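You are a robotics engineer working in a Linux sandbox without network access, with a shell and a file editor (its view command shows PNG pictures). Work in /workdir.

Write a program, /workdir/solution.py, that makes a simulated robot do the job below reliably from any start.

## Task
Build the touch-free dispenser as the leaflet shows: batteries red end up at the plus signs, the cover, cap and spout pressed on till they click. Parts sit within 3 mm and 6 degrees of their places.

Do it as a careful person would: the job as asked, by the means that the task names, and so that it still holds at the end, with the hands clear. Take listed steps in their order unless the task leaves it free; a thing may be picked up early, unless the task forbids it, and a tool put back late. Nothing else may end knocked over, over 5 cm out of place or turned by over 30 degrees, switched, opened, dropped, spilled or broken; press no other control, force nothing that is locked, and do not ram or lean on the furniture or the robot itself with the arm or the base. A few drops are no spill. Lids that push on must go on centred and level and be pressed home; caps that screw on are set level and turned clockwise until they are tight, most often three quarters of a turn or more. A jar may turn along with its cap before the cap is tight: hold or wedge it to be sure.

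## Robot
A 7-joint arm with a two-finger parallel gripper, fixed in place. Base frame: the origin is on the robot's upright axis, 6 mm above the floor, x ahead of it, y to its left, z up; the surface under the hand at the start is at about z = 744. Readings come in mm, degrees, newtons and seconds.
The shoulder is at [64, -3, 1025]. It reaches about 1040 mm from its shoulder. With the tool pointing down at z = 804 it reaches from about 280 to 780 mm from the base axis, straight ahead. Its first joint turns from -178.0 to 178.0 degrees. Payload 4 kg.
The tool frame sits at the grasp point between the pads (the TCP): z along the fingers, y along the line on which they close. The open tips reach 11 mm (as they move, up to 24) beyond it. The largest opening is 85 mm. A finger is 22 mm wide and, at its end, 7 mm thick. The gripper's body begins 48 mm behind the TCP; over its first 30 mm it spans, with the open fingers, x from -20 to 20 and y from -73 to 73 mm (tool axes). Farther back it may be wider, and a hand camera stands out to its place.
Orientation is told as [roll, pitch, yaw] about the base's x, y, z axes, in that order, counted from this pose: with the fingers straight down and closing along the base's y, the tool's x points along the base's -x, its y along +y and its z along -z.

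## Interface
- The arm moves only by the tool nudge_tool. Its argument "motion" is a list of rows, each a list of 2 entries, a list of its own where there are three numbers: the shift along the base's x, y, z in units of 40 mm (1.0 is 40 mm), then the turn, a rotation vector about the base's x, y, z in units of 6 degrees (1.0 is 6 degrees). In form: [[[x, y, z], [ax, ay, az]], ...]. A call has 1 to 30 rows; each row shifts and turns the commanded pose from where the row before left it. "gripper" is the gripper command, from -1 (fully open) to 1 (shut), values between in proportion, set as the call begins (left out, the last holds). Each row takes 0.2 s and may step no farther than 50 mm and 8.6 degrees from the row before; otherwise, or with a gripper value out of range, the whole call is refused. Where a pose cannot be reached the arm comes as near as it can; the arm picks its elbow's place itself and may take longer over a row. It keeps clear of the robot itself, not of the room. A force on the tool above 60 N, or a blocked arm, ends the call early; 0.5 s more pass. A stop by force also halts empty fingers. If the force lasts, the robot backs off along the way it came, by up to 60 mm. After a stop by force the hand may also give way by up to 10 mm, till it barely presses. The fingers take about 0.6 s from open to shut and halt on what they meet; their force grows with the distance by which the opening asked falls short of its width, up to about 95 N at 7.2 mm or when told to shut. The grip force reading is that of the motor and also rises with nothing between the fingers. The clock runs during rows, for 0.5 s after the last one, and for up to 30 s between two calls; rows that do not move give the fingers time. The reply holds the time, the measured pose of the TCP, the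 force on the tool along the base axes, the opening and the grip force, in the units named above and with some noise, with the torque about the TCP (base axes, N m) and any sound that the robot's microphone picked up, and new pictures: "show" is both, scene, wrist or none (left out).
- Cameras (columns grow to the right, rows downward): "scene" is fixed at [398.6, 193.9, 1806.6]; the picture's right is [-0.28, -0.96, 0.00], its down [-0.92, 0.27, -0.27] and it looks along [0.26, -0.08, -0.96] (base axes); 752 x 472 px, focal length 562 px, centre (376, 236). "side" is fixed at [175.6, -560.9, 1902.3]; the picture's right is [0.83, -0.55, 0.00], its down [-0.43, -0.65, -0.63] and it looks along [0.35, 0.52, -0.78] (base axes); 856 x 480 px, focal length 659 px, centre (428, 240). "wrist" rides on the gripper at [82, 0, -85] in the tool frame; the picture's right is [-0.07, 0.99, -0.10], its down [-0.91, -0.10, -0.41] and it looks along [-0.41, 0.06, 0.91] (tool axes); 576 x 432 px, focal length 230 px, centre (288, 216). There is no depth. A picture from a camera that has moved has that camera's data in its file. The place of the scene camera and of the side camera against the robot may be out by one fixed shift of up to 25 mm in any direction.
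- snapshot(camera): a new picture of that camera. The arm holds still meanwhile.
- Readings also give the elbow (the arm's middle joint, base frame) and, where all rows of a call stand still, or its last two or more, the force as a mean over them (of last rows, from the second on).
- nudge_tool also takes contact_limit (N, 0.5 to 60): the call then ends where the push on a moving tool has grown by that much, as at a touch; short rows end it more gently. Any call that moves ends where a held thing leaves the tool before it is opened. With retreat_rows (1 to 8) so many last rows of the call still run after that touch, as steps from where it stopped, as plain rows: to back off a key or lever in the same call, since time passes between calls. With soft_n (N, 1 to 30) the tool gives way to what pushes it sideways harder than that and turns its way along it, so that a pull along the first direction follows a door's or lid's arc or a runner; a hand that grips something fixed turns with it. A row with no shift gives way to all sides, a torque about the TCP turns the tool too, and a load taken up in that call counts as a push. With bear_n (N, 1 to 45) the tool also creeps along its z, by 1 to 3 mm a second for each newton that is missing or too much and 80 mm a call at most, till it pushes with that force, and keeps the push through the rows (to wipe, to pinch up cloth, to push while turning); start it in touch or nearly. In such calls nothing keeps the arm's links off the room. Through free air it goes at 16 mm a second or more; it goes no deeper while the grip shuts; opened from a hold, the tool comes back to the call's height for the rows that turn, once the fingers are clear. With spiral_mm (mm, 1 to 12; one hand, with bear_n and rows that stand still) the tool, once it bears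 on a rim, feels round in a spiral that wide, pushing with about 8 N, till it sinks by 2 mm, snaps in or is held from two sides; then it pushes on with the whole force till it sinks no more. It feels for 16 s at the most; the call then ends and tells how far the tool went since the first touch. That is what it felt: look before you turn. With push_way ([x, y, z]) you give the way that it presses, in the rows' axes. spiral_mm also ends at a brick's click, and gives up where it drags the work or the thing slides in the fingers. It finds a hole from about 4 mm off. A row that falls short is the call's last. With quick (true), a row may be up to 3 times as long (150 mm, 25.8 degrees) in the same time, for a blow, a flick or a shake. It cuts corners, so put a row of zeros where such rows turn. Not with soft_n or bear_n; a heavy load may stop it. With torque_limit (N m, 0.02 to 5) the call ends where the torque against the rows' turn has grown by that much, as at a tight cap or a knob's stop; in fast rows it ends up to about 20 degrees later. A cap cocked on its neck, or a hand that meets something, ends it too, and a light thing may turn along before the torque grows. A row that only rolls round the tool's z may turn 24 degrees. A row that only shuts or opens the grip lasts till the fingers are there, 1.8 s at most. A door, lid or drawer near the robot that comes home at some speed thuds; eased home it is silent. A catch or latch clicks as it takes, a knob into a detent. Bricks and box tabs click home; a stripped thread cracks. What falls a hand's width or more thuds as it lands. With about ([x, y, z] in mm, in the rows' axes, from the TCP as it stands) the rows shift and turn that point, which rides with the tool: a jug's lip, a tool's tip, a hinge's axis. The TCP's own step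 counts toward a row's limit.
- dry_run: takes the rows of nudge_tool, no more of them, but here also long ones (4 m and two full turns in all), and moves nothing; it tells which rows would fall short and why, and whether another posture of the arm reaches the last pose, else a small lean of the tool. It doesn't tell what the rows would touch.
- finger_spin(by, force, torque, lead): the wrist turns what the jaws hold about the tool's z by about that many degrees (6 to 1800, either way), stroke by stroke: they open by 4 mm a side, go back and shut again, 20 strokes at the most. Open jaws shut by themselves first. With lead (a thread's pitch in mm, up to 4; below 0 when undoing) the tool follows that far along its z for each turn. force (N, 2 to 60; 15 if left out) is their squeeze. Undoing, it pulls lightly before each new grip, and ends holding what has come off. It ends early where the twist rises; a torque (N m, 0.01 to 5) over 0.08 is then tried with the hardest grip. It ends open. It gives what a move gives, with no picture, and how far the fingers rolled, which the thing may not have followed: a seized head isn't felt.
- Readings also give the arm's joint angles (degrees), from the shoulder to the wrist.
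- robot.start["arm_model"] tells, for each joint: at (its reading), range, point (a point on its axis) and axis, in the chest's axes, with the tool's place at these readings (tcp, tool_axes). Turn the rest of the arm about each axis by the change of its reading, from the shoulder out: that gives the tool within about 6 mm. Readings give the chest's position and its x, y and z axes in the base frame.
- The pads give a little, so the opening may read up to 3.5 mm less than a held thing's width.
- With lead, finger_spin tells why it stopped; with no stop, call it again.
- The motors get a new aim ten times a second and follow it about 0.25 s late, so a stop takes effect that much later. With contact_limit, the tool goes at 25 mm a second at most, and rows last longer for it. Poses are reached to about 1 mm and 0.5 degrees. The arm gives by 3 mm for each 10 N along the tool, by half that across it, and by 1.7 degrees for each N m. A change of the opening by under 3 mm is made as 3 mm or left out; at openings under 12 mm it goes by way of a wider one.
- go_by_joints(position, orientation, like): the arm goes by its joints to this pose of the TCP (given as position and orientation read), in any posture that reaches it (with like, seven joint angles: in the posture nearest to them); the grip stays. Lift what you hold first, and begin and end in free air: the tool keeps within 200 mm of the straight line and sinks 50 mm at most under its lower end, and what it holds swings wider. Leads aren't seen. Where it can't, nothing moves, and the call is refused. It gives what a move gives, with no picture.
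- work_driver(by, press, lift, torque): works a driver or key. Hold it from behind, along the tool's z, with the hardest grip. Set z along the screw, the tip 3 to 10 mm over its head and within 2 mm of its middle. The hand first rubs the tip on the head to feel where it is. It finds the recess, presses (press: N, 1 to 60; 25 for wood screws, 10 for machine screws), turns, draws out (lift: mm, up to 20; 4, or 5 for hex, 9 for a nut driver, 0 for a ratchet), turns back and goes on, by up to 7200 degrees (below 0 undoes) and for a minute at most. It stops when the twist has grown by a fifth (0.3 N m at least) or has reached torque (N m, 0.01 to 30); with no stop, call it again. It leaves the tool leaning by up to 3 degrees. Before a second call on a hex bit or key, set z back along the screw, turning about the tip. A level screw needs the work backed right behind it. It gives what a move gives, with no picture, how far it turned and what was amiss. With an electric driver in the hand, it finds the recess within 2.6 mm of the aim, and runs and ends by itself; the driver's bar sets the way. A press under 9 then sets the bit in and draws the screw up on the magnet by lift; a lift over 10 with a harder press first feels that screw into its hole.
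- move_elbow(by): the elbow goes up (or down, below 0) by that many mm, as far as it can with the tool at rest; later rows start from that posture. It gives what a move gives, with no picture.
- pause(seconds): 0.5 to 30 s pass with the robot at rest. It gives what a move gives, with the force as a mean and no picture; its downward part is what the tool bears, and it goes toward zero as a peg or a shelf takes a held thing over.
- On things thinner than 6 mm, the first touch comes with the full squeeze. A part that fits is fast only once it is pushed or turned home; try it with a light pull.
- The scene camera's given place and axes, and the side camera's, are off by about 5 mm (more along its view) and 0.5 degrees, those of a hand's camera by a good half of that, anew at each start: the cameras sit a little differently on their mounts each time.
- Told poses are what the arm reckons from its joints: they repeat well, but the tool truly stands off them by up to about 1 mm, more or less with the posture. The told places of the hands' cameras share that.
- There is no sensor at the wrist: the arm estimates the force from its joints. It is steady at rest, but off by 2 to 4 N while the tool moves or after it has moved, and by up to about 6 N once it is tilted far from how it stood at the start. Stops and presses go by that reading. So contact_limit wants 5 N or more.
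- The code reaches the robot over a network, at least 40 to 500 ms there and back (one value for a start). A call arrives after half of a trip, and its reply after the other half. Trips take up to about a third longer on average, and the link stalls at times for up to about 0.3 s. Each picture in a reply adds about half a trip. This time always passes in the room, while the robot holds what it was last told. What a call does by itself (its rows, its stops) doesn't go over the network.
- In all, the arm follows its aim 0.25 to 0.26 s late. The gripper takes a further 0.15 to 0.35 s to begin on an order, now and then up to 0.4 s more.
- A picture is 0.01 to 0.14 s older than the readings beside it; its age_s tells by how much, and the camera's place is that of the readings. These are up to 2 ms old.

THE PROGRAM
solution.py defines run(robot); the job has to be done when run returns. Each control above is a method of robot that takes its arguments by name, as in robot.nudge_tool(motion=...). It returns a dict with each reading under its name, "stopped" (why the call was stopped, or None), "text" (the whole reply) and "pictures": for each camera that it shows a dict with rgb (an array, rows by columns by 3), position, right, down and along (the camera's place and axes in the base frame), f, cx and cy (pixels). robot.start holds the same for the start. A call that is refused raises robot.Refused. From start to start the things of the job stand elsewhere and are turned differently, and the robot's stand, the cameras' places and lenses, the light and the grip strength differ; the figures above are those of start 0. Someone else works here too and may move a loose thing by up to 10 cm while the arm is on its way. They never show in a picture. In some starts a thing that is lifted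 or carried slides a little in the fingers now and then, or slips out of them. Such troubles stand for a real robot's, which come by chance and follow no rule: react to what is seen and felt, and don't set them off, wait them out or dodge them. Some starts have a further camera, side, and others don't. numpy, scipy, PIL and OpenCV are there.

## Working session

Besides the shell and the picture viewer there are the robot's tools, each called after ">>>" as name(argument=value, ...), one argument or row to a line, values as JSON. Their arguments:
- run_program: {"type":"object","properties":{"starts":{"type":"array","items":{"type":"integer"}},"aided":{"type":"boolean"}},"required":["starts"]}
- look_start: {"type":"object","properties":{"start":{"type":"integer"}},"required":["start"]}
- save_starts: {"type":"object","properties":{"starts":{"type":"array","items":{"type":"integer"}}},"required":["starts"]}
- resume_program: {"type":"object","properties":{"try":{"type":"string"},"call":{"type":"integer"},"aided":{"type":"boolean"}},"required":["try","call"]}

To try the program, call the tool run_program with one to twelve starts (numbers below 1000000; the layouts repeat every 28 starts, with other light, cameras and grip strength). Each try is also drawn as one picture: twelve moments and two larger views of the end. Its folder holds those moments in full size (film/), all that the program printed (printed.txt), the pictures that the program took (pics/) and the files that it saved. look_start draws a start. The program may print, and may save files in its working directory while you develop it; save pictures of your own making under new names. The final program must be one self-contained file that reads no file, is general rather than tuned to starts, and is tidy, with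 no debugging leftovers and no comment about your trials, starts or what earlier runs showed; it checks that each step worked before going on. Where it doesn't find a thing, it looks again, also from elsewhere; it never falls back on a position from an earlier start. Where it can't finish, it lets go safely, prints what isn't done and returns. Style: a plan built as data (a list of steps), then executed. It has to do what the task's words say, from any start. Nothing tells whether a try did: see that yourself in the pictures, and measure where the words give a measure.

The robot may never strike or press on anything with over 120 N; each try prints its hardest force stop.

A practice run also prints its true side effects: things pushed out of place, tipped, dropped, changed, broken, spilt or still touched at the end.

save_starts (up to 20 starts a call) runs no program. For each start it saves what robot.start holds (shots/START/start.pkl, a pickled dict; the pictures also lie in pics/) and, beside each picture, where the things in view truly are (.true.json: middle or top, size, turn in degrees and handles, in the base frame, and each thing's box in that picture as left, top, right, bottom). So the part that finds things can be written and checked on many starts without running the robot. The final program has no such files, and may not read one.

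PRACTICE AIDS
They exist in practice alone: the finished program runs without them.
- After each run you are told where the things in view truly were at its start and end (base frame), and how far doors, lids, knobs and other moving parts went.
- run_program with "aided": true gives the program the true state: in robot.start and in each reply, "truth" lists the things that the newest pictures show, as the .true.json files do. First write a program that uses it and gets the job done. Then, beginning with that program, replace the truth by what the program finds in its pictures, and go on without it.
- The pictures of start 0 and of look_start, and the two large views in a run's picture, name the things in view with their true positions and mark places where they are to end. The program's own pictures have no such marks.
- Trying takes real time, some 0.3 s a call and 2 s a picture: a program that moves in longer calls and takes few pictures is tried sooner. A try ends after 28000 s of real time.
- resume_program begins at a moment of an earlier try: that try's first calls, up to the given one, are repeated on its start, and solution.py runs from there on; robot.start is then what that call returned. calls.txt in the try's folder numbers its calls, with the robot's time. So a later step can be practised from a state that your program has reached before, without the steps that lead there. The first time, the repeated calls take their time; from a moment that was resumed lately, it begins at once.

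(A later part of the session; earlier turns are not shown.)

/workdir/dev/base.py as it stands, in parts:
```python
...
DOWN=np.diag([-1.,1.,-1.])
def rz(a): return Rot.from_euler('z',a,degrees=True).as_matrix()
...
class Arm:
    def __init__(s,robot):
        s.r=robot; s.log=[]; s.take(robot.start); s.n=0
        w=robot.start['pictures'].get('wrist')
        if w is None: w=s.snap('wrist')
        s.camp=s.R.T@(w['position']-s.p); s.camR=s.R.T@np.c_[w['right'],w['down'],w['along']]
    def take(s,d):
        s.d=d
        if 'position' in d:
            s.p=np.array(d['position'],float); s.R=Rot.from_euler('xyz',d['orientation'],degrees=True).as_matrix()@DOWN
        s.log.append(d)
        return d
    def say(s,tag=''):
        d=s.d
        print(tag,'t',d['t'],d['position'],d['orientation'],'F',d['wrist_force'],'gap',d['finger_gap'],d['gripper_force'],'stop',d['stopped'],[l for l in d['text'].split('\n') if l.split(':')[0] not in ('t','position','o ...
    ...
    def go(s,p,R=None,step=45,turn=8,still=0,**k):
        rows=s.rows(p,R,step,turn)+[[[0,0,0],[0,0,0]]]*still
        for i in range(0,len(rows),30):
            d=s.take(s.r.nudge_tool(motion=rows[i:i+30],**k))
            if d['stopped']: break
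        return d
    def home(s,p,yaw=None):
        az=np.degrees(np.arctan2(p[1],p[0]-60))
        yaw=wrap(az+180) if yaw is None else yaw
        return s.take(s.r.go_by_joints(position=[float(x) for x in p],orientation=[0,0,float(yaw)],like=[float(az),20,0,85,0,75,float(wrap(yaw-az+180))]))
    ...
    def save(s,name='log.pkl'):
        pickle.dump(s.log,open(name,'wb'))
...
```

>>> run_program(
  starts=[0],
  aided=true,
)

```text
start 0: the program ran to its end; ended at 34 s after 23 calls; force stops 0; side effects: soap bottle was pushed out of place; picture: runs/004_start0/film.png
truly, at the start (base frame, mm): dispenser base middle [639.0, -77.0, 775.0], turned -158.0 degrees; battery middle [637.0, 294.0, 775.0], turned 54.0 degrees; battery middle [628.0, 260.0, 775.0], turned 5.0 degrees; battery middle [618.0, 225.0, 775.0], turned 36.0 degrees; battery middle [609.0, 191.0, 775.0], turned 179.0 degrees; drip grille middle [762.0, 170.0, 758.0], turned 138.0 degrees; pump cartridge middle [653.0, 169.0, 787.0], turned -22.0 degrees; soap tank middle [787.0, 248.0, 800.0], turned -46.0 degrees; tank strainer middle [576.0, 154.0, 769.0], turned -114.0 degrees; battery cover middle [688.0, 224.0, 756.0], turned 156.0 degrees; tank cap middle [651.0, 112.0, 763.0], turned 38.0 degrees; dispenser spout middle [744.0, 92.0, 784.0], turned -105.0 degrees
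truly, at the end (base frame, mm): dispenser base middle [639.0, -77.0, 775.0], turned -158.0 degrees; battery middle [637.0, 294.0, 775.0], turned 54.0 degrees; battery middle [628.0, 260.0, 775.0], turned 5.0 degrees; battery middle [618.0, 225.0, 775.0], turned 36.0 degrees; battery middle [609.0, 191.0, 775.0], turned 179.0 degrees; drip grille middle [762.0, 170.0, 758.0], turned 138.0 degrees; pump cartridge middle [653.0, 169.0, 787.0], turned -22.0 degrees; soap tank middle [787.0, 248.0, 800.0], turned -46.0 degrees; tank strainer middle [576.0, 154.0, 769.0], turned -114.0 degrees; battery cover middle [688.0, 224.0, 756.0], turned 156.0 degrees; tank cap middle [651.0, 112.0, 763.0], turned 38.0 degrees; dispenser spout middle [744.0, 92.0, 784.0], turned -105.0 degrees; blue spray button middle [830.0, 369.0, 869.0], slid to -0.0 (shut 0.0, open 5.0); dispenser leaflet middle [1083.0, 192.0, 883.0], turned -97.0 degrees; spray top middle [830.0, 369.0, 805.0], turned 24.0 degrees; soap pump middle [929.0, 431.0, 908.0], slid to -0.0 (shut 0.0, open 11.0)
truly, parts that move: white spray button slides from 0 (shut) to 5 (open) mm: -0 at the start, -0 to -0 on the way, -0 at the end; blue spray button slides from 0 (shut) to 5 (open) mm: -0 at the start, -0 to -0 on the way, -0 at the end; soap pump slides from 0 (shut) to 11 (open) mm: -0 at the start, -0 to -0 on the way, -0 at the end; pump swivel turns from 0 (shut) to 360 (open) degrees: 0 at the start, 0 to 0 on the way, 0 at the end
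 t 8.2 [499.7, 199.7, 1079.5] [-0.3, -0.1, -179.8] F [0.4, 0.1, 0.8] gap 85.1 0.0 stop None []
[29.9, 23.6, 9.4, 70.3, -4.0, 86.3, -20.8]
 t 11.3 [749.6, 200.7, 1050.6] [0.1, 74.9, 179.9] F [-0.7, -1.8, -1.1] gap 85.1 0.0 stop None []
[69.6, 55.3, 73.5, 107.2, 17.4, -25.4, -67.8]
 t 13.4 [900.7, 199.7, 929.6] [-0.3, 80.4, 179.5] F [0.9, -1.5, -0.7] gap 85.1 0.1 stop None []
 t 16.3 [1017.9, 336.0, 930.0] [-0.6, 79.8, 179.5] F [0.0, -1.7, -0.7] gap 85.1 0.0 stop None ['out of reach, approached as far as the arm can: row 5 (row 5: joint 4 at its end (1 is at the shoulder); short by 18.0 mm and 0.0 degrees)']
 t 18.4 [1029.1, 250.8, 930.0] [-0.9, 79.8, 179.2] F [0.2, -2.2, 0.1] gap 85.1 0.0 stop None []
 t 20.2 [1031.2, 149.7, 930.0] [0.4, 80.3, -179.6] F [-0.1, -1.1, 0.2] gap 85.1 0.0 stop None []
 t 21.7 [1030.0, 62.8, 929.6] [-0.5, 80.0, 179.7] F [1.5, -0.9, -0.7] gap 85.1 0.1 stop None []
 t 23.6 [999.8, 57.5, 860.8] [0.2, 70.1, -179.9] F [0.3, -1.0, -0.9] gap 85.1 0.1 stop None []
 t 26.2 [1000.7, 148.7, 860.4] [0.3, 70.0, -179.8] F [1.1, -1.6, -1.5] gap 85.1 0.0 stop None []
 t 28.1 [999.7, 251.0, 859.5] [0.3, 70.0, -179.9] F [0.6, -2.4, -0.8] gap 85.1 0.0 stop None []
 t 30.3 [998.2, 344.4, 860.4] [0.0, 70.0, -179.8] F [1.1, -1.1, -0.9] gap 85.1 0.0 stop None ['out of reach, approached as far as the arm can: row 3 (row 3: joint 4 at its end (1 is at the shoulder); short by 6.0 mm and 0.0 degrees)']
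```

```bash
cd /workdir; ls runs/004_start0/pics; cat > dev/mont.py <<'E'
import sys,cv2,numpy as np
def mont(ims,cols,out,scale=1):
    h=max(i.shape[0] for i in ims); w=max(i.shape[1] for i in ims)
    ims=[cv2.copyMakeBorder(i,0,h-i.shape[0],0,w-i.shape[1],cv2.BORDER_CONSTANT) for i in ims]
    while len(ims)%cols: ims.append(np.zeros_like(ims[0]))
    m=np.vstack([np.hstack(ims[i:i+cols]) for i in range(0,len(ims),cols)])
    if scale!=1: m=cv2.resize(m,None,fx=scale,fy=scale,interpolation=cv2.INTER_CUBIC if scale>1 else cv2.INTER_AREA)
    cv2.imwrite(out,m)
if __name__=='__main__':
    mont([cv2.imread(f) for f in sys.argv[4:]],int(sys.argv[2]),sys.argv[1],float(sys.argv[3]))
E
f=($(ls runs/004_start0/pics/*wrist.png)); python3 dev/mont.py v/a.png 3 1.1 ${f[@]: -9}
```

```text
000_scene.json
000_scene.png
000_side.json
000_side.png
000_wrist.json
000_wrist.png
004_wrist.json
004_wrist.png
007_wrist.json
007_wrist.png
009_wrist.json
009_wrist.png
012_wrist.json
012_wrist.png
014_wrist.json
014_wrist.png
016_wrist.json
016_wrist.png
019_wrist.json
019_wrist.png
021_wrist.json
021_wrist.png
023_wrist.json
023_wrist.png
026_wrist.json
026_wrist.png
028_side.json
028_side.png
```

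View /workdir/v/a.png

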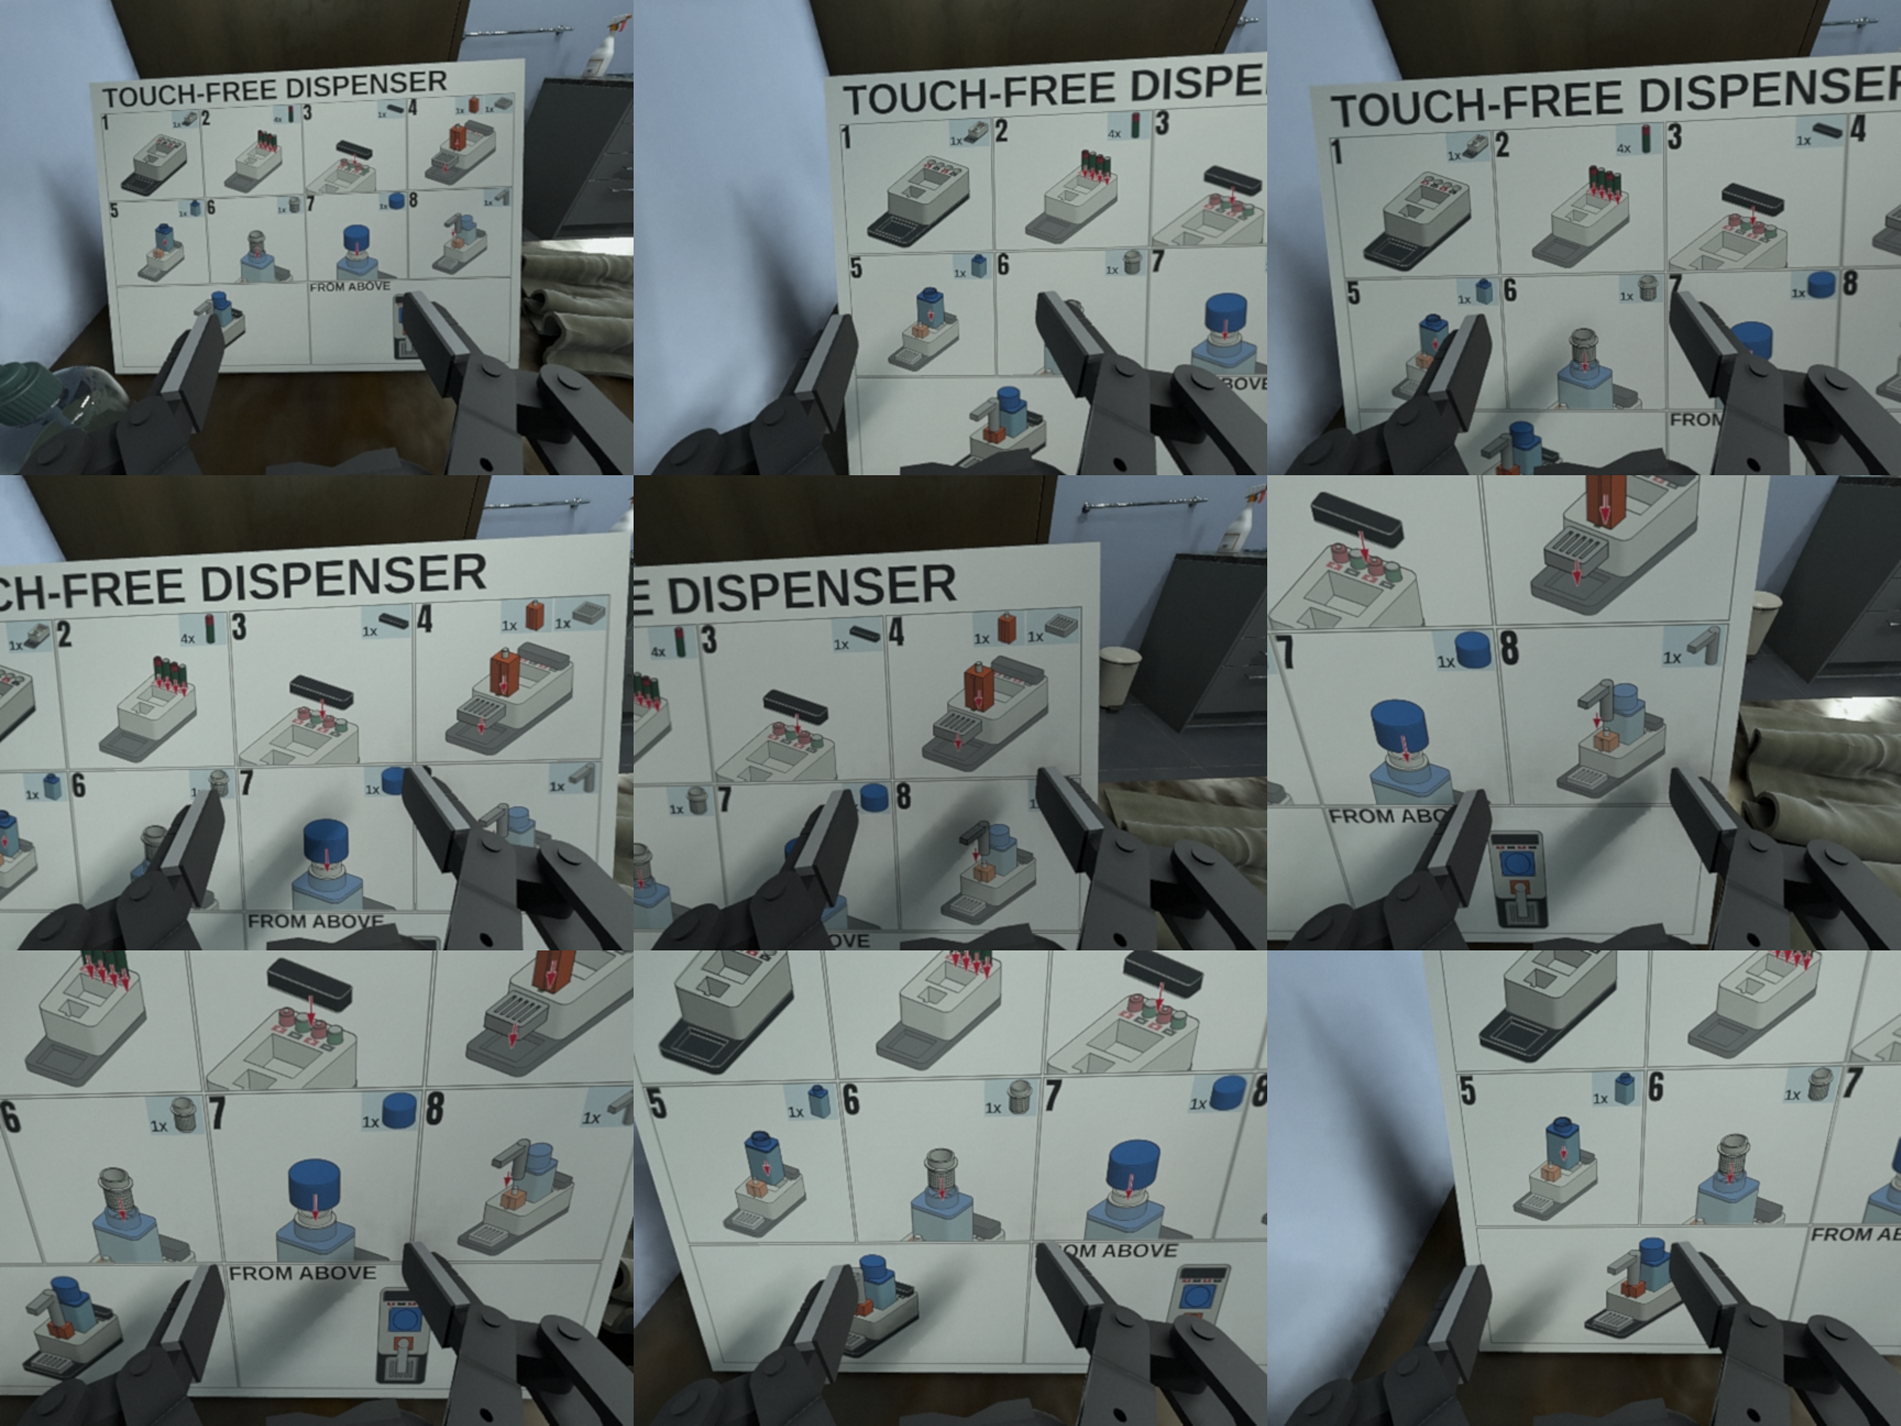

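```bash
cd /workdir; cat > dev/e1.py <<'E'
def run(robot):
    a=Arm(robot)
    T={t['name']:t for t in robot.start['truth']}
    try:
        a.home([500,200,1080],180)
        b=np.array(T['dispenser base']['centre']); by=T['dispenser base']['yaw']
        def over(xy,z,yaw,off=0):
            R=rz(yaw)@DOWN
            a.go(np.r_[xy[:2],z]-R@np.array([82-off,0,0]),R,still=1,show='wrist'); a.say(); print(a.d['joint angles'])
        for yaw in (180,100,180,260):
            over([700,190],900,yaw,30)
        for yaw in (270,180,90):
            over([630,150],865,yaw,20)
        for yaw in (120,200):
            over([640,250],880,yaw,20)
        for yaw in (200,120):
            over([750,140],880,yaw,20)
        over(b,900,180,30)
        for yaw in (by+360,by+270,by+360,by+450):
            over(b+rz(by)@[0,30,0],835,yaw,20)
        over(b+rz(by)@[0,-70,0],835,by+450,20)
        over(b+rz(by)@[0,85,0],830,by+450,10)
        over(b,830,by+360,110)
    finally:
        a.save()
E
cat dev/base.py dev/e1.py > solution.py
```

```text
(no output)
```

>>> run_program(
  starts=[0],
  aided=true,
)

```text
start 0: the program ran to its end; ended at 61 s after 20 calls; force stops 0; side effects: none; picture: runs/005_start0/film.png
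truly, at the start (base frame, mm): dispenser base middle [639.0, -77.0, 775.0], turned -158.0 degrees; battery middle [637.0, 294.0, 775.0], turned 54.0 degrees; battery middle [628.0, 260.0, 775.0], turned 5.0 degrees; battery middle [618.0, 225.0, 775.0], turned 36.0 degrees; battery middle [609.0, 191.0, 775.0], turned 179.0 degrees; drip grille middle [762.0, 170.0, 758.0], turned 138.0 degrees; pump cartridge middle [653.0, 169.0, 787.0], turned -22.0 degrees; soap tank middle [787.0, 248.0, 800.0], turned -46.0 degrees; tank strainer middle [576.0, 154.0, 769.0], turned -114.0 degrees; battery cover middle [688.0, 224.0, 756.0], turned 156.0 degrees; tank cap middle [651.0, 112.0, 763.0], turned 38.0 degrees; dispenser spout middle [744.0, 92.0, 784.0], turned -105.0 degrees
truly, at the end (base frame, mm): dispenser base middle [639.0, -77.0, 775.0], turned -158.0 degrees; battery middle [637.0, 294.0, 775.0], turned 54.0 degrees; battery middle [628.0, 260.0, 775.0], turned 5.0 degrees; battery middle [618.0, 225.0, 775.0], turned 36.0 degrees; battery middle [609.0, 191.0, 775.0], turned 179.0 degrees; drip grille middle [762.0, 170.0, 758.0], turned 138.0 degrees; pump cartridge middle [653.0, 169.0, 787.0], turned -22.0 degrees; soap tank middle [787.0, 248.0, 800.0], turned -46.0 degrees; tank strainer middle [576.0, 154.0, 769.0], turned -114.0 degrees; battery cover middle [688.0, 224.0, 756.0], turned 156.0 degrees; tank cap middle [651.0, 112.0, 763.0], turned 38.0 degrees; dispenser spout middle [744.0, 92.0, 784.0], turned -105.0 degrees; dosing cup middle [824.0, -91.0, 769.0], turned -118.0 degrees; jar lid middle [578.0, -241.0, 774.0], turned 5.0 degrees; travel jar middle [578.0, -241.0, 760.0], turned 5.0 degrees; sponge middle [711.0, -286.0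, 761.0]
truly, parts that move: white spray button slides from 0 (shut) to 5 (open) mm: -0 at the start, -0 to -0 on the way, -0 at the end; blue spray button slides from 0 (shut) to 5 (open) mm: -0 at the start, -0 to -0 on the way, -0 at the end
3.9]
 t 13.8 [691.0, 241.3, 899.5] [0.1, 0.0, 100.1] F [-0.1, -1.0, -0.3] gap 85.1 0.1 stop None []
[27.3, 60.1, 23.8, 36.2, -20.6, 86.3, -93.3]
 t 16.9 [647.9, 189.8, 900.6] [-0.1, 0.0, -179.9] F [-1.1, -0.7, -0.1] gap 85.1 0.0 stop None []
[21.0, 48.8, 7.7, 58.3, -6.2, 73.3, -14.0]
 t 19.9 [691.0, 138.9, 898.9] [-0.1, -0.2, -100.2] F [-0.4, -0.5, 0.9] gap 85.1 0.0 stop None []
[8.9, 54.3, -9.6, 47.9, 8.0, 78.4, 63.6]
 t 21.6 [629.0, 87.5, 865.3] [0.2, 0.3, -89.7] F [-0.6, -0.9, 0.0] gap 85.1 0.0 stop None []
[2.7, 45.6, -11.2, 72.9, 8.7, 62.0, 75.7]
 t 25.1 [568.3, 150.2, 866.2] [0.2, 0.1, 179.8] F [-0.2, -1.1, 1.1] gap 85.1 0.1 stop None []
[23.2, 39.6, 11.5, 84.4, -8.4, 56.8, -9.9]
 t 28.6 [630.5, 212.9, 864.4] [-0.2, -0.2, 90.1] F [-0.9, -1.4, 0.3] gap 85.1 0.1 stop None []
[35.6, 51.9, 33.7, 65.1, -27.8, 70.2, -93.2]
 t 30.5 [608.5, 303.7, 880.8] [0.1, 0.1, 120.2] F [-0.1, -0.9, -0.1] gap 85.1 0.1 stop None []
[40.1, 52.6, 27.0, 57.6, -21.9, 74.3, -76.4]
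 t 33.5 [581.9, 228.2, 879.4] [0.1, 0.0, -159.9] F [-0.6, -0.7, 0.8] gap 85.1 0.1 stop None []
[28.3, 43.3, 8.9, 73.7, -6.8, 63.4, 1.4]
 t 35.4 [691.0, 118.3, 880.1] [0.0, -0.1, -160.0] F [-0.1, -0.8, 1.2] gap 85.1 0.1 stop None []
[13.8, 53.7, 8.5, 52.0, -7.1, 74.8, 13.1]
 t 38.6 [719.0, 195.2, 879.3] [0.0, 0.1, 119.6] F [0.2, -0.7, -0.1] gap 85.1 0.1 stop None []
[22.0, 63.1, 22.6, 33.1, -20.0, 86.0, -70.2]
 t 41.3 [586.6, -77.6, 901.4] [-0.4, 0.1, -179.9] F [-1.1, -0.1, 0.4] gap 85.1 0.1 stop None []
[-5.3, 37.2, 5.9, 81.0, -4.5, 61.9, 12.2]
 t 43.0 [593.7, -127.2, 834.3] [0.2, 0.0, -158.0] F [0.1, -0.1, 0.7] gap 85.1 0.0 stop None []
[-13.3, 44.1, 0.3, 81.6, 0.0, 54.2, 35.5]
 t 46.5 [627.1, -47.0, 835.5] [-0.1, 0.0, 112.2] F [0.0, -0.9, 0.5] gap 85.1 0.0 stop None []
[7.5, 47.5, 23.2, 77.2, -19.8, 59.2, -48.7]
 t 50.0 [591.8, -129.3, 835.8] [0.3, -0.1, -158.2] F [0.7, -0.3, 0.3] gap 85.1 0.1 stop None []
[-13.2, 43.8, 0.8, 81.9, -0.3, 54.3, 35.8]
 t 53.5 [673.5, -162.8, 833.8] [-0.1, 0.0, -68.0] F [-0.5, -0.3, 0.6] gap 85.1 0.2 stop None []
[-23.5, 57.1, -21.2, 57.0, 19.0, 68.9, 116.5]
 t 55.1 [635.8, -68.7, 836.1] [0.0, -0.1, -68.0] F [0.1, 1.0, 0.1] gap 85.1 0.1 stop None []
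[-17.7, 49.8, -21.4, 72.9, 18.7, 60.6, 106.0]
 t 57.0 [698.0, -223.3, 829.7] [-0.1, 0.1, -68.1] F [-0.4, 0.6, -0.4] gap 85.1 0.1 stop None []
[-25.7, 64.0, -21.0, 41.9, 19.3, 76.5, 123.4]
 t 60.5 [664.7, -65.5, 830.4] [0.0, 0.0, -158.0] F [-1.1, -0.6, 0.6] gap 85.1 0.2 stop None []
[-7.2, 51.7, -1.9, 65.9, 1.6, 62.4, 27.3]
```

```bash
cd /workdir; f=($(ls runs/005_start0/pics/*wrist.png)); echo ${f[@]##*/}; python3 dev/mont.py v/a.png 3 1.1 ${f[1]} ${f[5]} ${f[6]} ${f[7]} ${f[9]} ${f[11]}; python3 dev/mont.py v/b.png 3 1.1 ${f[12]} ${f[13]} ${f[14]} ${f[16]} ${f[17]} ${f[18]}
```

```text
000_wrist.png 003_wrist.png 004_wrist.png 006_wrist.png 007_wrist.png 009_wrist.png 010_wrist.png 012_wrist.png 013_wrist.png 015_wrist.png 016_wrist.png 017_wrist.png 019_wrist.png 020_wrist.png 021_wrist.png 023_wrist.png 024_wrist.png 026_wrist.png 027_wrist.png 028_wrist.png
```

View /workdir/v/a.png

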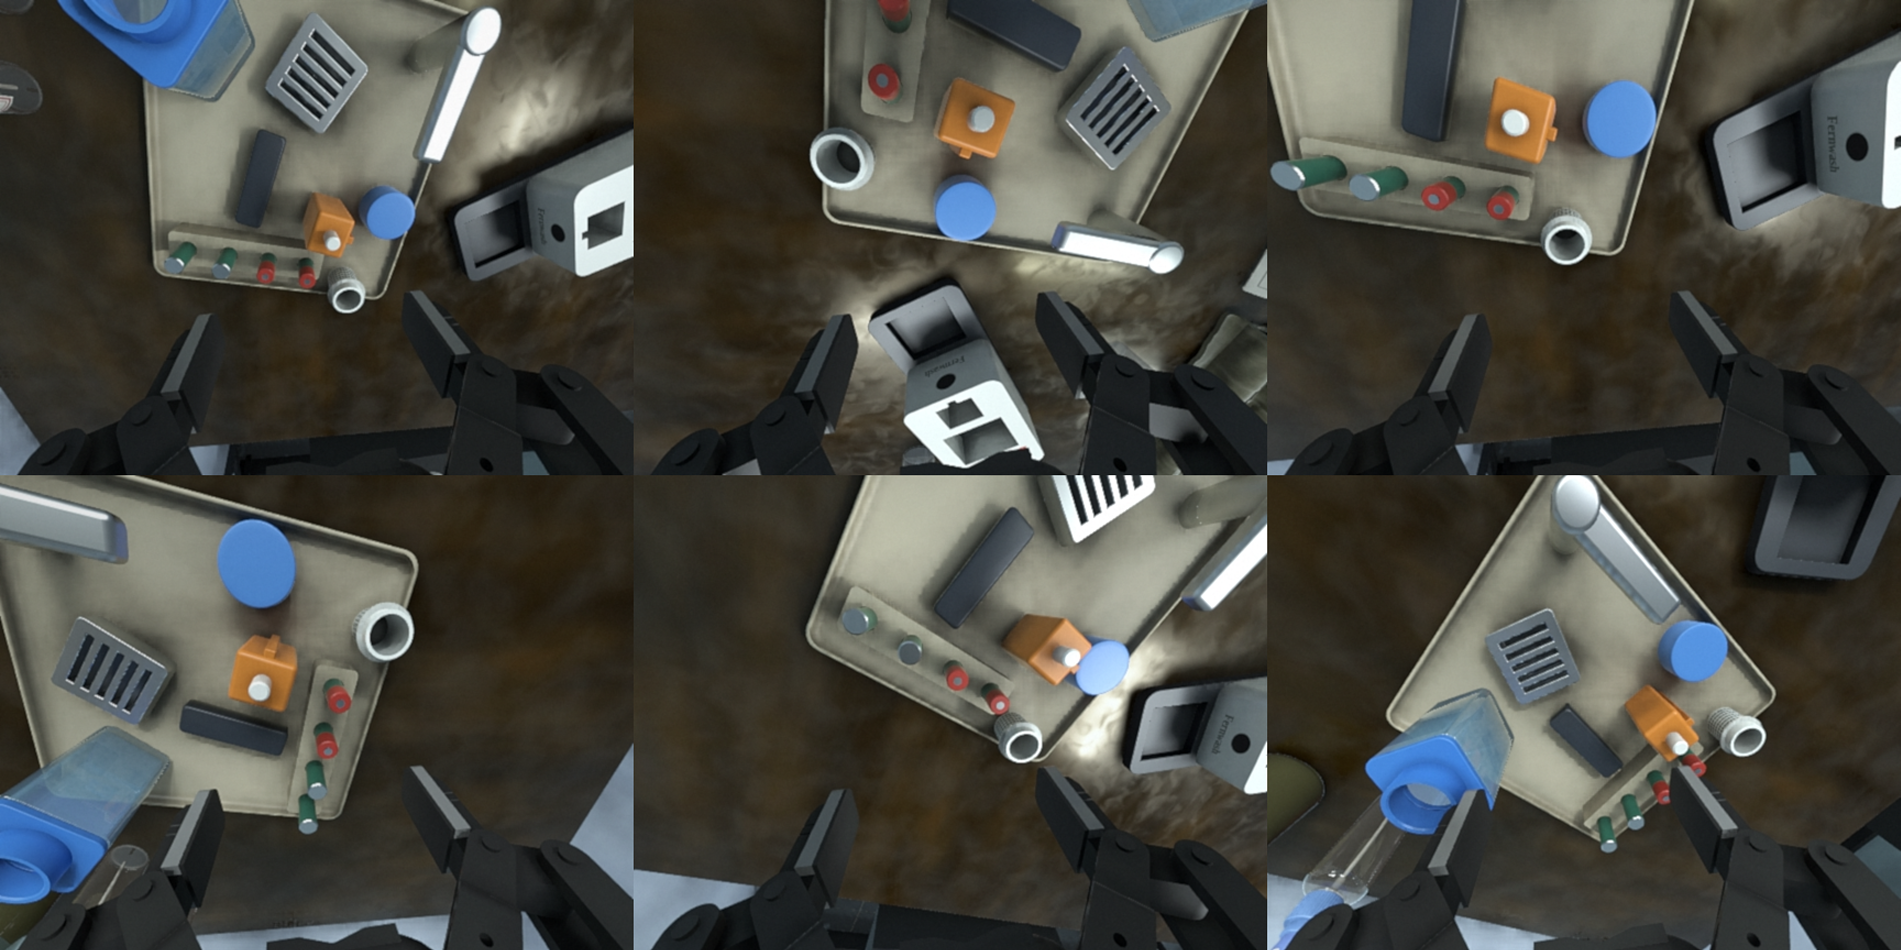

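View /workdir/v/b.png

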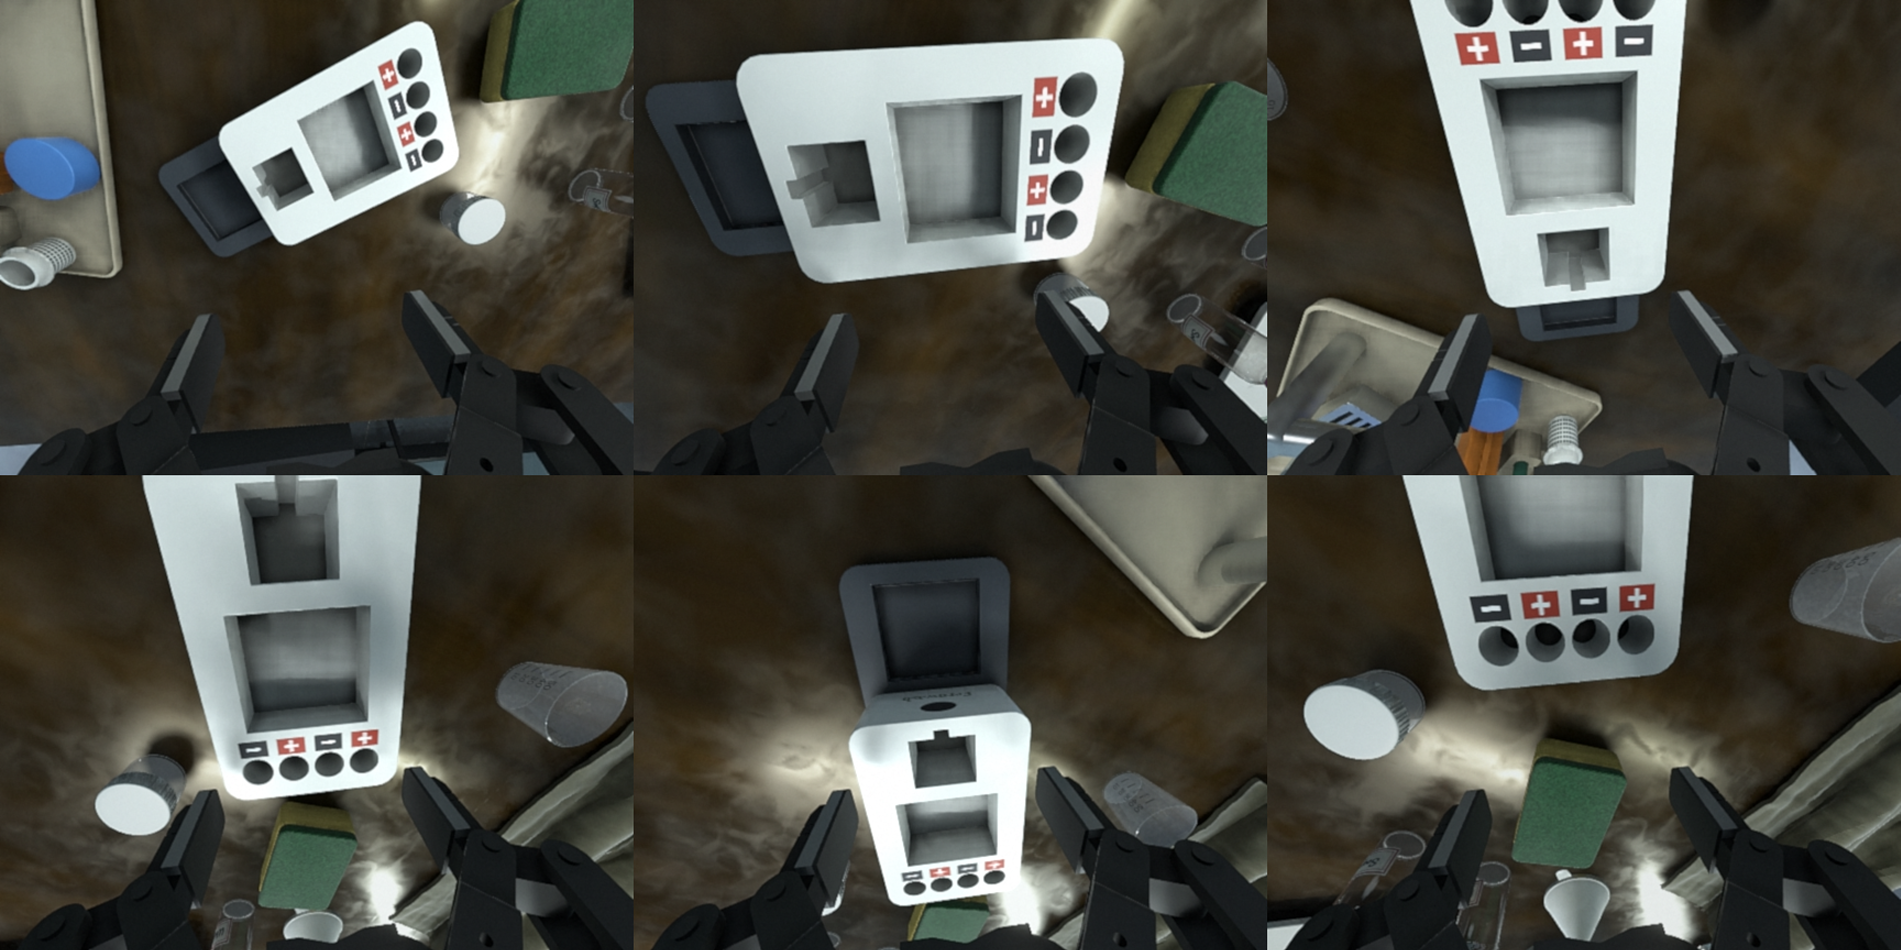

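```bash
cd /workdir; cat > dev/util.py <<'E'
import pickle,json,numpy as np,cv2,sys
sys.path.insert(0,'/workdir/dev')
from mont import mont
from base import rz,rx,ry,wrap,DOWN,Rot
def proj(p,X):
    d=np.asarray(X,float)-p['position']; z=d@p['along']
    return np.stack([p['cx']+p['f']*(d@p['right'])/z,p['cy']+p['f']*(d@p['down'])/z],-1)
def ortho(p,c,yaw,w,h,k=6,grid=10,ax=None):
    xs=(np.arange(int(w*k))+.5)/k-w/2; ys=h/2-(np.arange(int(h*k))+.5)/k
    X,Y=np.meshgrid(xs,ys); R=rz(yaw) if ax is None else ax
    P=np.array(c,float)+X[...,None]*R[:,0]+Y[...,None]*R[:,1]
    uv=(proj(p,P)-.5).astype(np.float32)
    im=cv2.remap(np.ascontiguousarray(p['rgb'][...,::-1]),uv[...,0],uv[...,1],cv2.INTER_CUBIC)
    if grid:
        o=im.copy()
        for x in np.arange(-(w/2//grid)*grid,w/2,grid):
            u=int((x+w/2)*k); cv2.line(o,(u,0),(u,im.shape[0]),(0,255,255) if x else (0,0,255),1); cv2.putText(o,str(int(x)),(u,10),0,.35,(0,255,0)); cv2.putText(im,str(int(x)),(u,10),0,.35,(0,255,0))
        for y in np.arange(-(h/2//grid)*grid,h/2,grid):
            v=int((h/2-y)*k); cv2.line(o,(0,v),(im.shape[1],v),(0,255,255) if y else (0,0,255),1); cv2.putText(o,str(int(y)),(0,v),0,.35,(0,255,0)); cv2.putText(im,str(int(y)),(0,v),0,.35,(0,255,0))
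        im=cv2.addWeighted(im,.65,o,.35,0)
    return im
def wpics(run):
    L=pickle.load(open(f'/workdir/runs/{run}/log.pkl','rb'))
    return [d['pictures']['wrist'] for d in L if 'wrist' in (d.get('pictures') or {})]
E
cat > dev/m5.py <<'E'
from util import *
P=wpics('005_start0')
mont([ortho(P[13],[639,-77,804.6],-158,110,230,5),ortho(P[16],[639,-77,804.6],-158,110,230,5),ortho(P[17],[639,-77,758],-158,110,230,5)],3,'v/a.png')
E
python3 dev/m5.py
```

```text
(no output)
```

View /workdir/v/a.png

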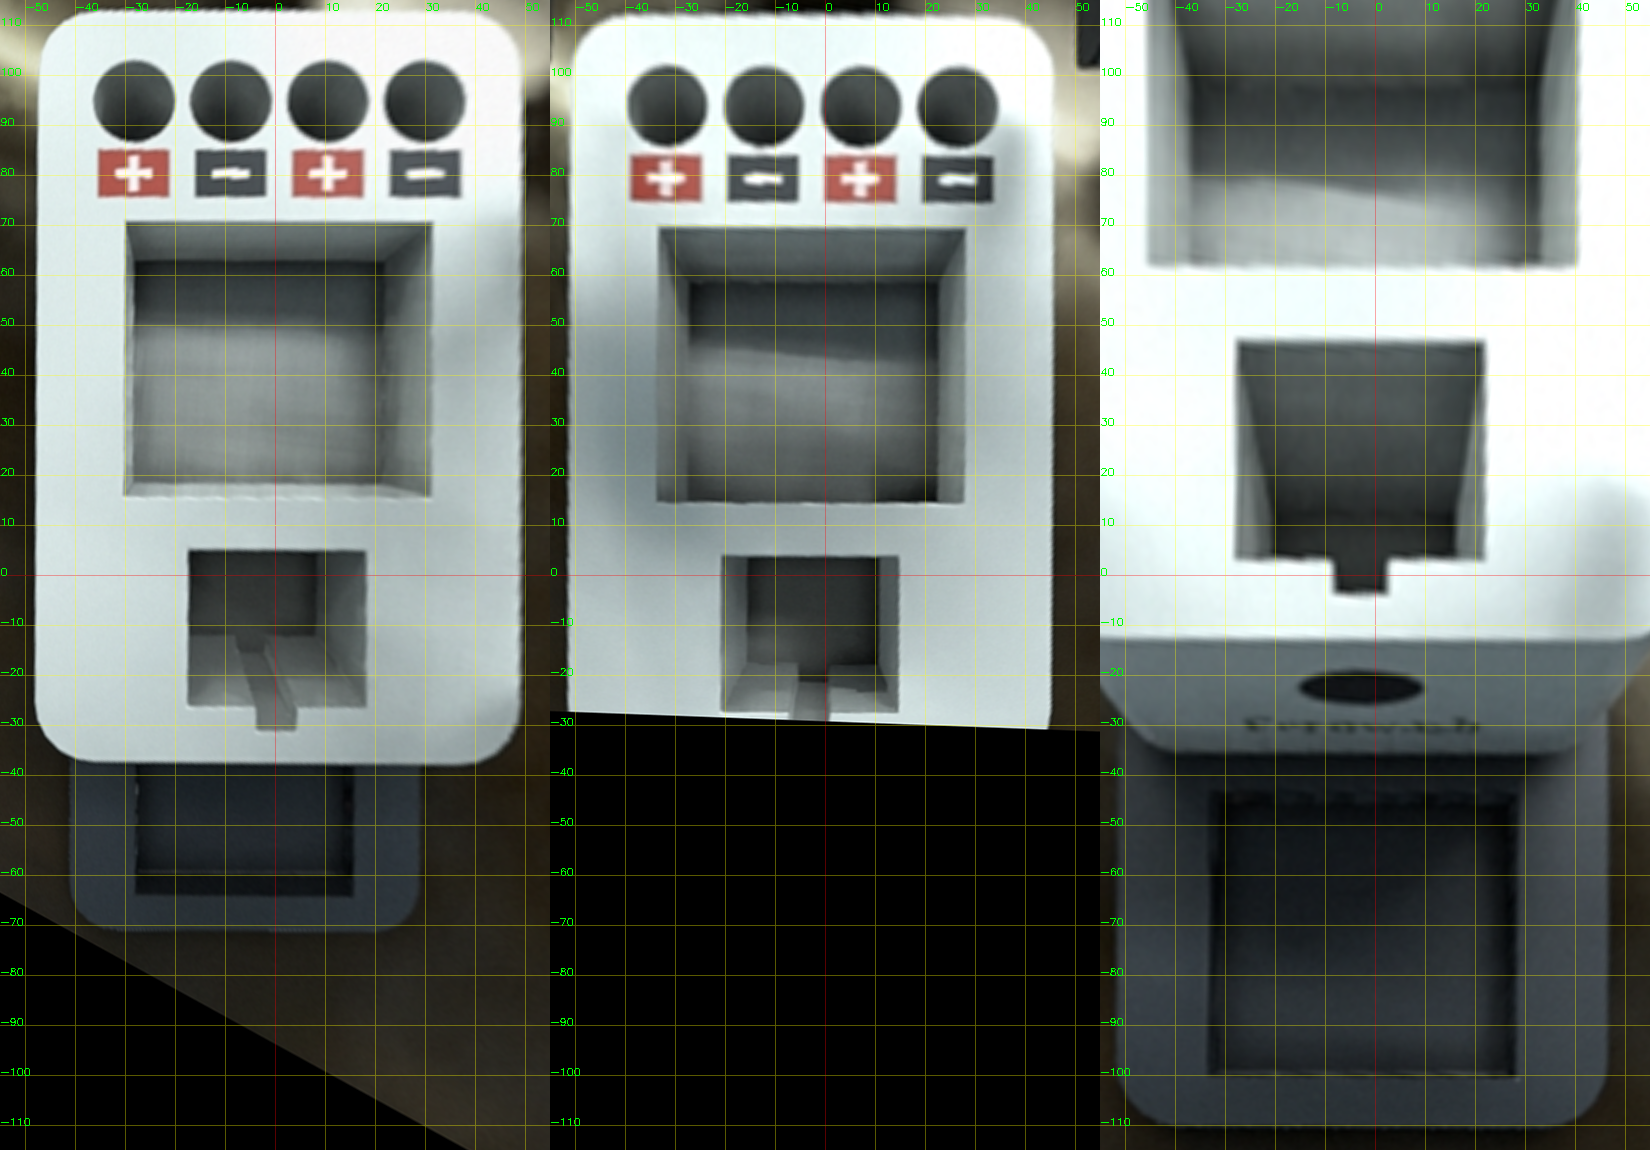

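```bash
cd /workdir; cat > dev/e1.py <<'E'
def run(robot):
    a=Arm(robot)
    Z=[[[0,0,0],[0,0,0]]]
    def say(t): 
        d=a.d; print(t,d['t'],d['position'],d['orientation'],d['wrist_force'],d['finger_gap'],d['gripper_force'],d['stopped'])
    try:
        a.home([500,0,1000],180)
        R=rz(180)@DOWN
        for tgt in ([450,60,850],[480,20,820]):
            a.go(tgt,R); say('go')
            for i in range(2): a.take(robot.nudge_tool(motion=Z*2)); say('zero')
            for i in range(4): a.go(tgt,R); say('corr')
        for i in range(4): a.take(robot.nudge_tool(motion=[[[.3/40,0,0],[0,0,0]]])); say('+.3x')
        for i in range(3): a.take(robot.nudge_tool(motion=[[[0,0,-2/40],[0,0,0]]]*5)); say('-10z')
        for g in (70,60,50,40,30,20,14,0):
            a.take(robot.nudge_tool(motion=Z,gripper=1-2*g/85,show='wrist')); say(g)
        a.take(robot.nudge_tool(motion=[[[0,0,-1.5/40],[0,0,0]]]*25,contact_limit=6)); say('touch'); print(a.d['text'])
        a.take(robot.nudge_tool(motion=Z*3)); say('zero'); print({k:v for k,v in a.d.items() if k not in('text','truth')})
        for i in range(4): a.take(robot.nudge_tool(motion=[[[0,0,-2/40],[0,0,0]]]+Z*2)); say('-2z')
        for i in range(6): a.take(robot.nudge_tool(motion=[[[0,0,2/40],[0,0,0]]]+Z*2)); say('+2z')
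    finally:
        a.save()
E
cat dev/base.py dev/e1.py > solution.py
```

```text
(no output)
```

>>> run_program(
  starts=[0],
)

```text
start 0: the program ran to its end; ended at 62 s after 42 calls; force stops 0; side effects: none; picture: runs/006_start0/film.png
truly, at the start (base frame, mm): dispenser base middle [639.0, -77.0, 775.0], turned -158.0 degrees; battery middle [637.0, 294.0, 775.0], turned 54.0 degrees; battery middle [628.0, 260.0, 775.0], turned 5.0 degrees; battery middle [618.0, 225.0, 775.0], turned 36.0 degrees; battery middle [609.0, 191.0, 775.0], turned 179.0 degrees; drip grille middle [762.0, 170.0, 758.0], turned 138.0 degrees; pump cartridge middle [653.0, 169.0, 787.0], turned -22.0 degrees; soap tank middle [787.0, 248.0, 800.0], turned -46.0 degrees; tank strainer middle [576.0, 154.0, 769.0], turned -114.0 degrees; battery cover middle [688.0, 224.0, 756.0], turned 156.0 degrees; tank cap middle [651.0, 112.0, 763.0], turned 38.0 degrees; dispenser spout middle [744.0, 92.0, 784.0], turned -105.0 degrees
truly, at the end (base frame, mm): dispenser base middle [639.0, -77.0, 775.0], turned -158.0 degrees; battery middle [637.0, 294.0, 775.0], turned 54.0 degrees; battery middle [628.0, 260.0, 775.0], turned 5.0 degrees; battery middle [618.0, 225.0, 775.0], turned 36.0 degrees; battery middle [609.0, 191.0, 775.0], turned 179.0 degrees; drip grille middle [762.0, 170.0, 758.0], turned 138.0 degrees; pump cartridge middle [653.0, 169.0, 787.0], turned -22.0 degrees; soap tank middle [787.0, 248.0, 800.0], turned -46.0 degrees; tank strainer middle [576.0, 154.0, 769.0], turned -114.0 degrees; battery cover middle [688.0, 224.0, 756.0], turned 156.0 degrees; tank cap middle [651.0, 112.0, 763.0], turned 38.0 degrees;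 dispenser spout middle [744.0, 92.0, 784.0], turned -105.0 degrees; dispenser parts tray middle [701.0, 190.0, 758.0], turned -105.0 degrees; jar lid middle [578.0, -241.0, 774.0], turned 5.0 degrees; travel jar middle [578.0, -241.0, 760.0], turned 5.0 degrees; dosing cup middle [824.0, -91.0, 769.0], turned -118.0 degrees
 [0.0, 0.0, -180.0] [-0.9, -0.2, 0.3] 30.0 0.1 None
20 39.5 [481.3, 20.1, 789.1] [0.0, 0.0, -180.0] [-1.0, -0.1, 0.3] 20.1 0.2 None
14 41.0 [481.3, 20.1, 789.1] [0.0, 0.0, -180.0] [-0.9, -0.2, 0.4] 13.9 0.1 None
0 42.5 [481.3, 20.1, 789.1] [0.0, 0.0, -180.0] [-1.0, -0.2, 0.3] 0.0 73.0 None
touch 46.9 [481.2, 19.8, 768.4] [0.0, -0.1, -180.0] [-0.6, -0.3, 0.5] 0.0 72.7 stopped in row 18: the force on the tool changed by as much as was asked; the commanded pose now lies on the row's line, as far along as the tool got
t: 46.9
position: [481.2, 19.8, 768.4]
orientation: [0.0, -0.1, -180.0]
wrist_force: [-0.6, -0.3, 0.5]
ft_torque: [0.04, -0.21, -0.13]
finger_gap: 0.0
gripper_force: 72.7
joint angles: [3.8, 39.2, 1.9, 111.1, -2.4, 29.8, -0.3]
elbow: [325.9, 12.1, 1351.0]
joints allow a turn about the tool's z of: [230.0, -240.0]
chest position: [0.1, 0.0, 1024.9]
chest axes: [[1.0, 0.0, 0.0], [0.0, 1.0, 0.0], [0.0, 0.0, 1.0]]
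stopped in row 18: the force on the tool changed by as much as was asked; the commanded pose now lies on the row's line, as far along as the tool got
zero 48.2 [481.5, 19.9, 768.4] [0.0, 0.0, -180.0] [-0.3, -0.3, 0.1] 0.0 72.5 None
{'stopped': None, 't': 48.2, 'position': [481.5, 19.9, 768.4], 'orientation': [0.0, 0.0, -180.0], 'wrist_force': [-0.3, -0.3, 0.1], 'mean force': [-0.33, -0.24, 0.13], 'ft_torque': [0.04, -0.22, -0.13], 'finger_gap': 0.0, 'gripper_force': 72.5, 'joint angles': [3.8, 39.2, 1.9, 111.1, -2.4, 29.8, -0.3], 'elbow': [325.9, 12.1, 1351.0], "joints allow a turn about the tool's z of": [230.0, -240.0], 'chest position': [0.1, 0.0, 1024.9], 'chest axes': [[1.0, 0.0, 0.0], [0.0, 1.0, 0.0], [0.0, 0.0, 1.0]], 'pictures': {}}
-2z 49.6 [481.5, 19.9, 768.4] [0.0, 0.0, -180.0] [-1.3, -0.3, 4.4] 0.0 72.5 None
-2z 51.0 [481.5, 19.9, 768.4] [0.0, 0.0, -180.0] [-2.4, -0.5, 8.8] 0.0 72.8 None
-2z 52.3 [481.5, 19.9, 768.4] [0.0, 0.0, -180.0] [-3.5, -0.5, 13.1] 0.0 73.0 None
-2z 53.6 [481.5, 19.9, 768.3] [0.0, 0.0, -180.0] [-4.6, -0.6, 17.5] 0.0 73.1 None
+2z 54.9 [481.5, 19.9, 768.4] [0.0, 0.0, -180.0] [-3.5, -0.5, 13.2] 0.0 72.9 None
+2z 56.3 [481.5, 19.9, 768.4] [0.0, 0.0, -180.0] [-2.3, -0.4, 8.7] 0.0 72.7 None
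+2z 57.6 [481.5, 19.9, 768.4] [0.0, 0.0, -180.0] [-1.3, -0.4, 4.4] 0.0 72.7 None
+2z 59.0 [481.5, 19.9, 768.4] [0.0, 0.0, -180.0] [-0.2, -0.3, 0.0] 0.0 72.8 None
+2z 60.3 [481.5, 20.2, 770.5] [0.0, 0.0, -180.0] [-0.2, -0.1, -0.4] 0.0 72.8 None
+2z 61.7 [481.5, 20.1, 772.3] [0.0, 0.0, -180.0] [-0.4, -0.3, -0.2] 0.0 72.6 None
```

```bash
cd /workdir; head -22 runs/006_start0/printed.txt
```

```text
go 8.7 [449.7, 60.3, 849.0] [0.0, 0.0, 179.9] [-0.3, -1.5, 0.8] 85.1 0.0 None
zero 9.8 [450.2, 60.1, 849.5] [-0.1, 0.1, 179.9] [-0.3, -1.5, 0.8] 85.1 0.1 None
zero 11.1 [450.1, 60.1, 849.4] [-0.1, 0.1, 179.9] [-0.3, -1.4, 0.8] 85.1 0.1 None
corr 12.0 [450.2, 60.8, 850.3] [0.3, 0.0, -179.7] [0.3, -1.4, 0.7] 85.1 0.1 None
corr 12.9 [449.5, 59.2, 849.8] [-0.2, 0.0, 179.7] [0.4, -1.2, 0.5] 85.1 0.0 None
corr 13.9 [449.8, 60.0, 849.8] [0.0, 0.0, 179.9] [0.5, -1.0, 0.6] 85.1 0.1 None
corr 14.9 [450.1, 60.9, 850.1] [0.0, 0.0, -179.6] [-0.1, -1.1, 0.5] 85.1 0.0 None
go 16.0 [480.9, 19.0, 819.6] [-0.1, -0.1, -180.0] [-0.4, -0.3, -0.2] 85.1 0.1 None
zero 17.2 [480.3, 19.2, 820.1] [0.0, 0.0, -180.0] [-0.8, -0.2, -0.3] 85.1 0.0 None
zero 18.3 [480.3, 19.2, 820.0] [0.0, 0.0, -180.0] [-0.8, -0.1, -0.3] 85.1 0.1 None
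corr 19.3 [479.7, 20.6, 820.1] [0.0, 0.0, -180.0] [-0.7, -0.3, 0.0] 85.1 0.0 None
corr 20.2 [480.4, 19.1, 820.3] [0.0, 0.0, -180.0] [-0.9, -0.3, 0.0] 85.1 0.1 None
corr 21.1 [479.6, 20.6, 820.1] [0.0, 0.0, -180.0] [-0.9, -0.3, 0.0] 85.1 0.1 None
corr 22.1 [479.7, 20.5, 820.2] [0.0, 0.0, -180.0] [-0.9, -0.3, 0.0] 85.1 0.0 None
+.3x 23.1 [480.5, 20.0, 819.9] [0.0, 0.0, -180.0] [-1.1, -0.2, 0.0] 85.1 0.0 None
+.3x 24.0 [480.5, 20.0, 819.9] [0.0, 0.0, -180.0] [-1.0, -0.2, 0.0] 85.1 0.1 None
+.3x 24.9 [480.5, 20.0, 820.0] [0.0, 0.0, -180.0] [-1.1, -0.1, 0.0] 85.1 0.0 None
+.3x 25.9 [481.7, 19.8, 820.2] [0.0, 0.0, -180.0] [-1.0, -0.5, -0.2] 85.1 0.0 None
-10z 27.6 [481.5, 20.1, 809.4] [0.0, 0.0, -180.0] [-0.7, -0.4, 0.0] 85.1 0.0 None
-10z 29.3 [481.5, 20.2, 800.1] [0.0, 0.0, -180.0] [-1.5, -0.5, -0.4] 85.1 0.0 None
-10z 31.1 [481.5, 20.1, 789.3] [0.0, 0.0, -180.0] [-0.9, -0.2, -0.1] 85.1 0.0 None
70 32.5 [481.3, 20.1, 789.1] [0.0, 0.0, -180.0] [-0.9, -0.2, 0.3] 70.3 0.0 None
```

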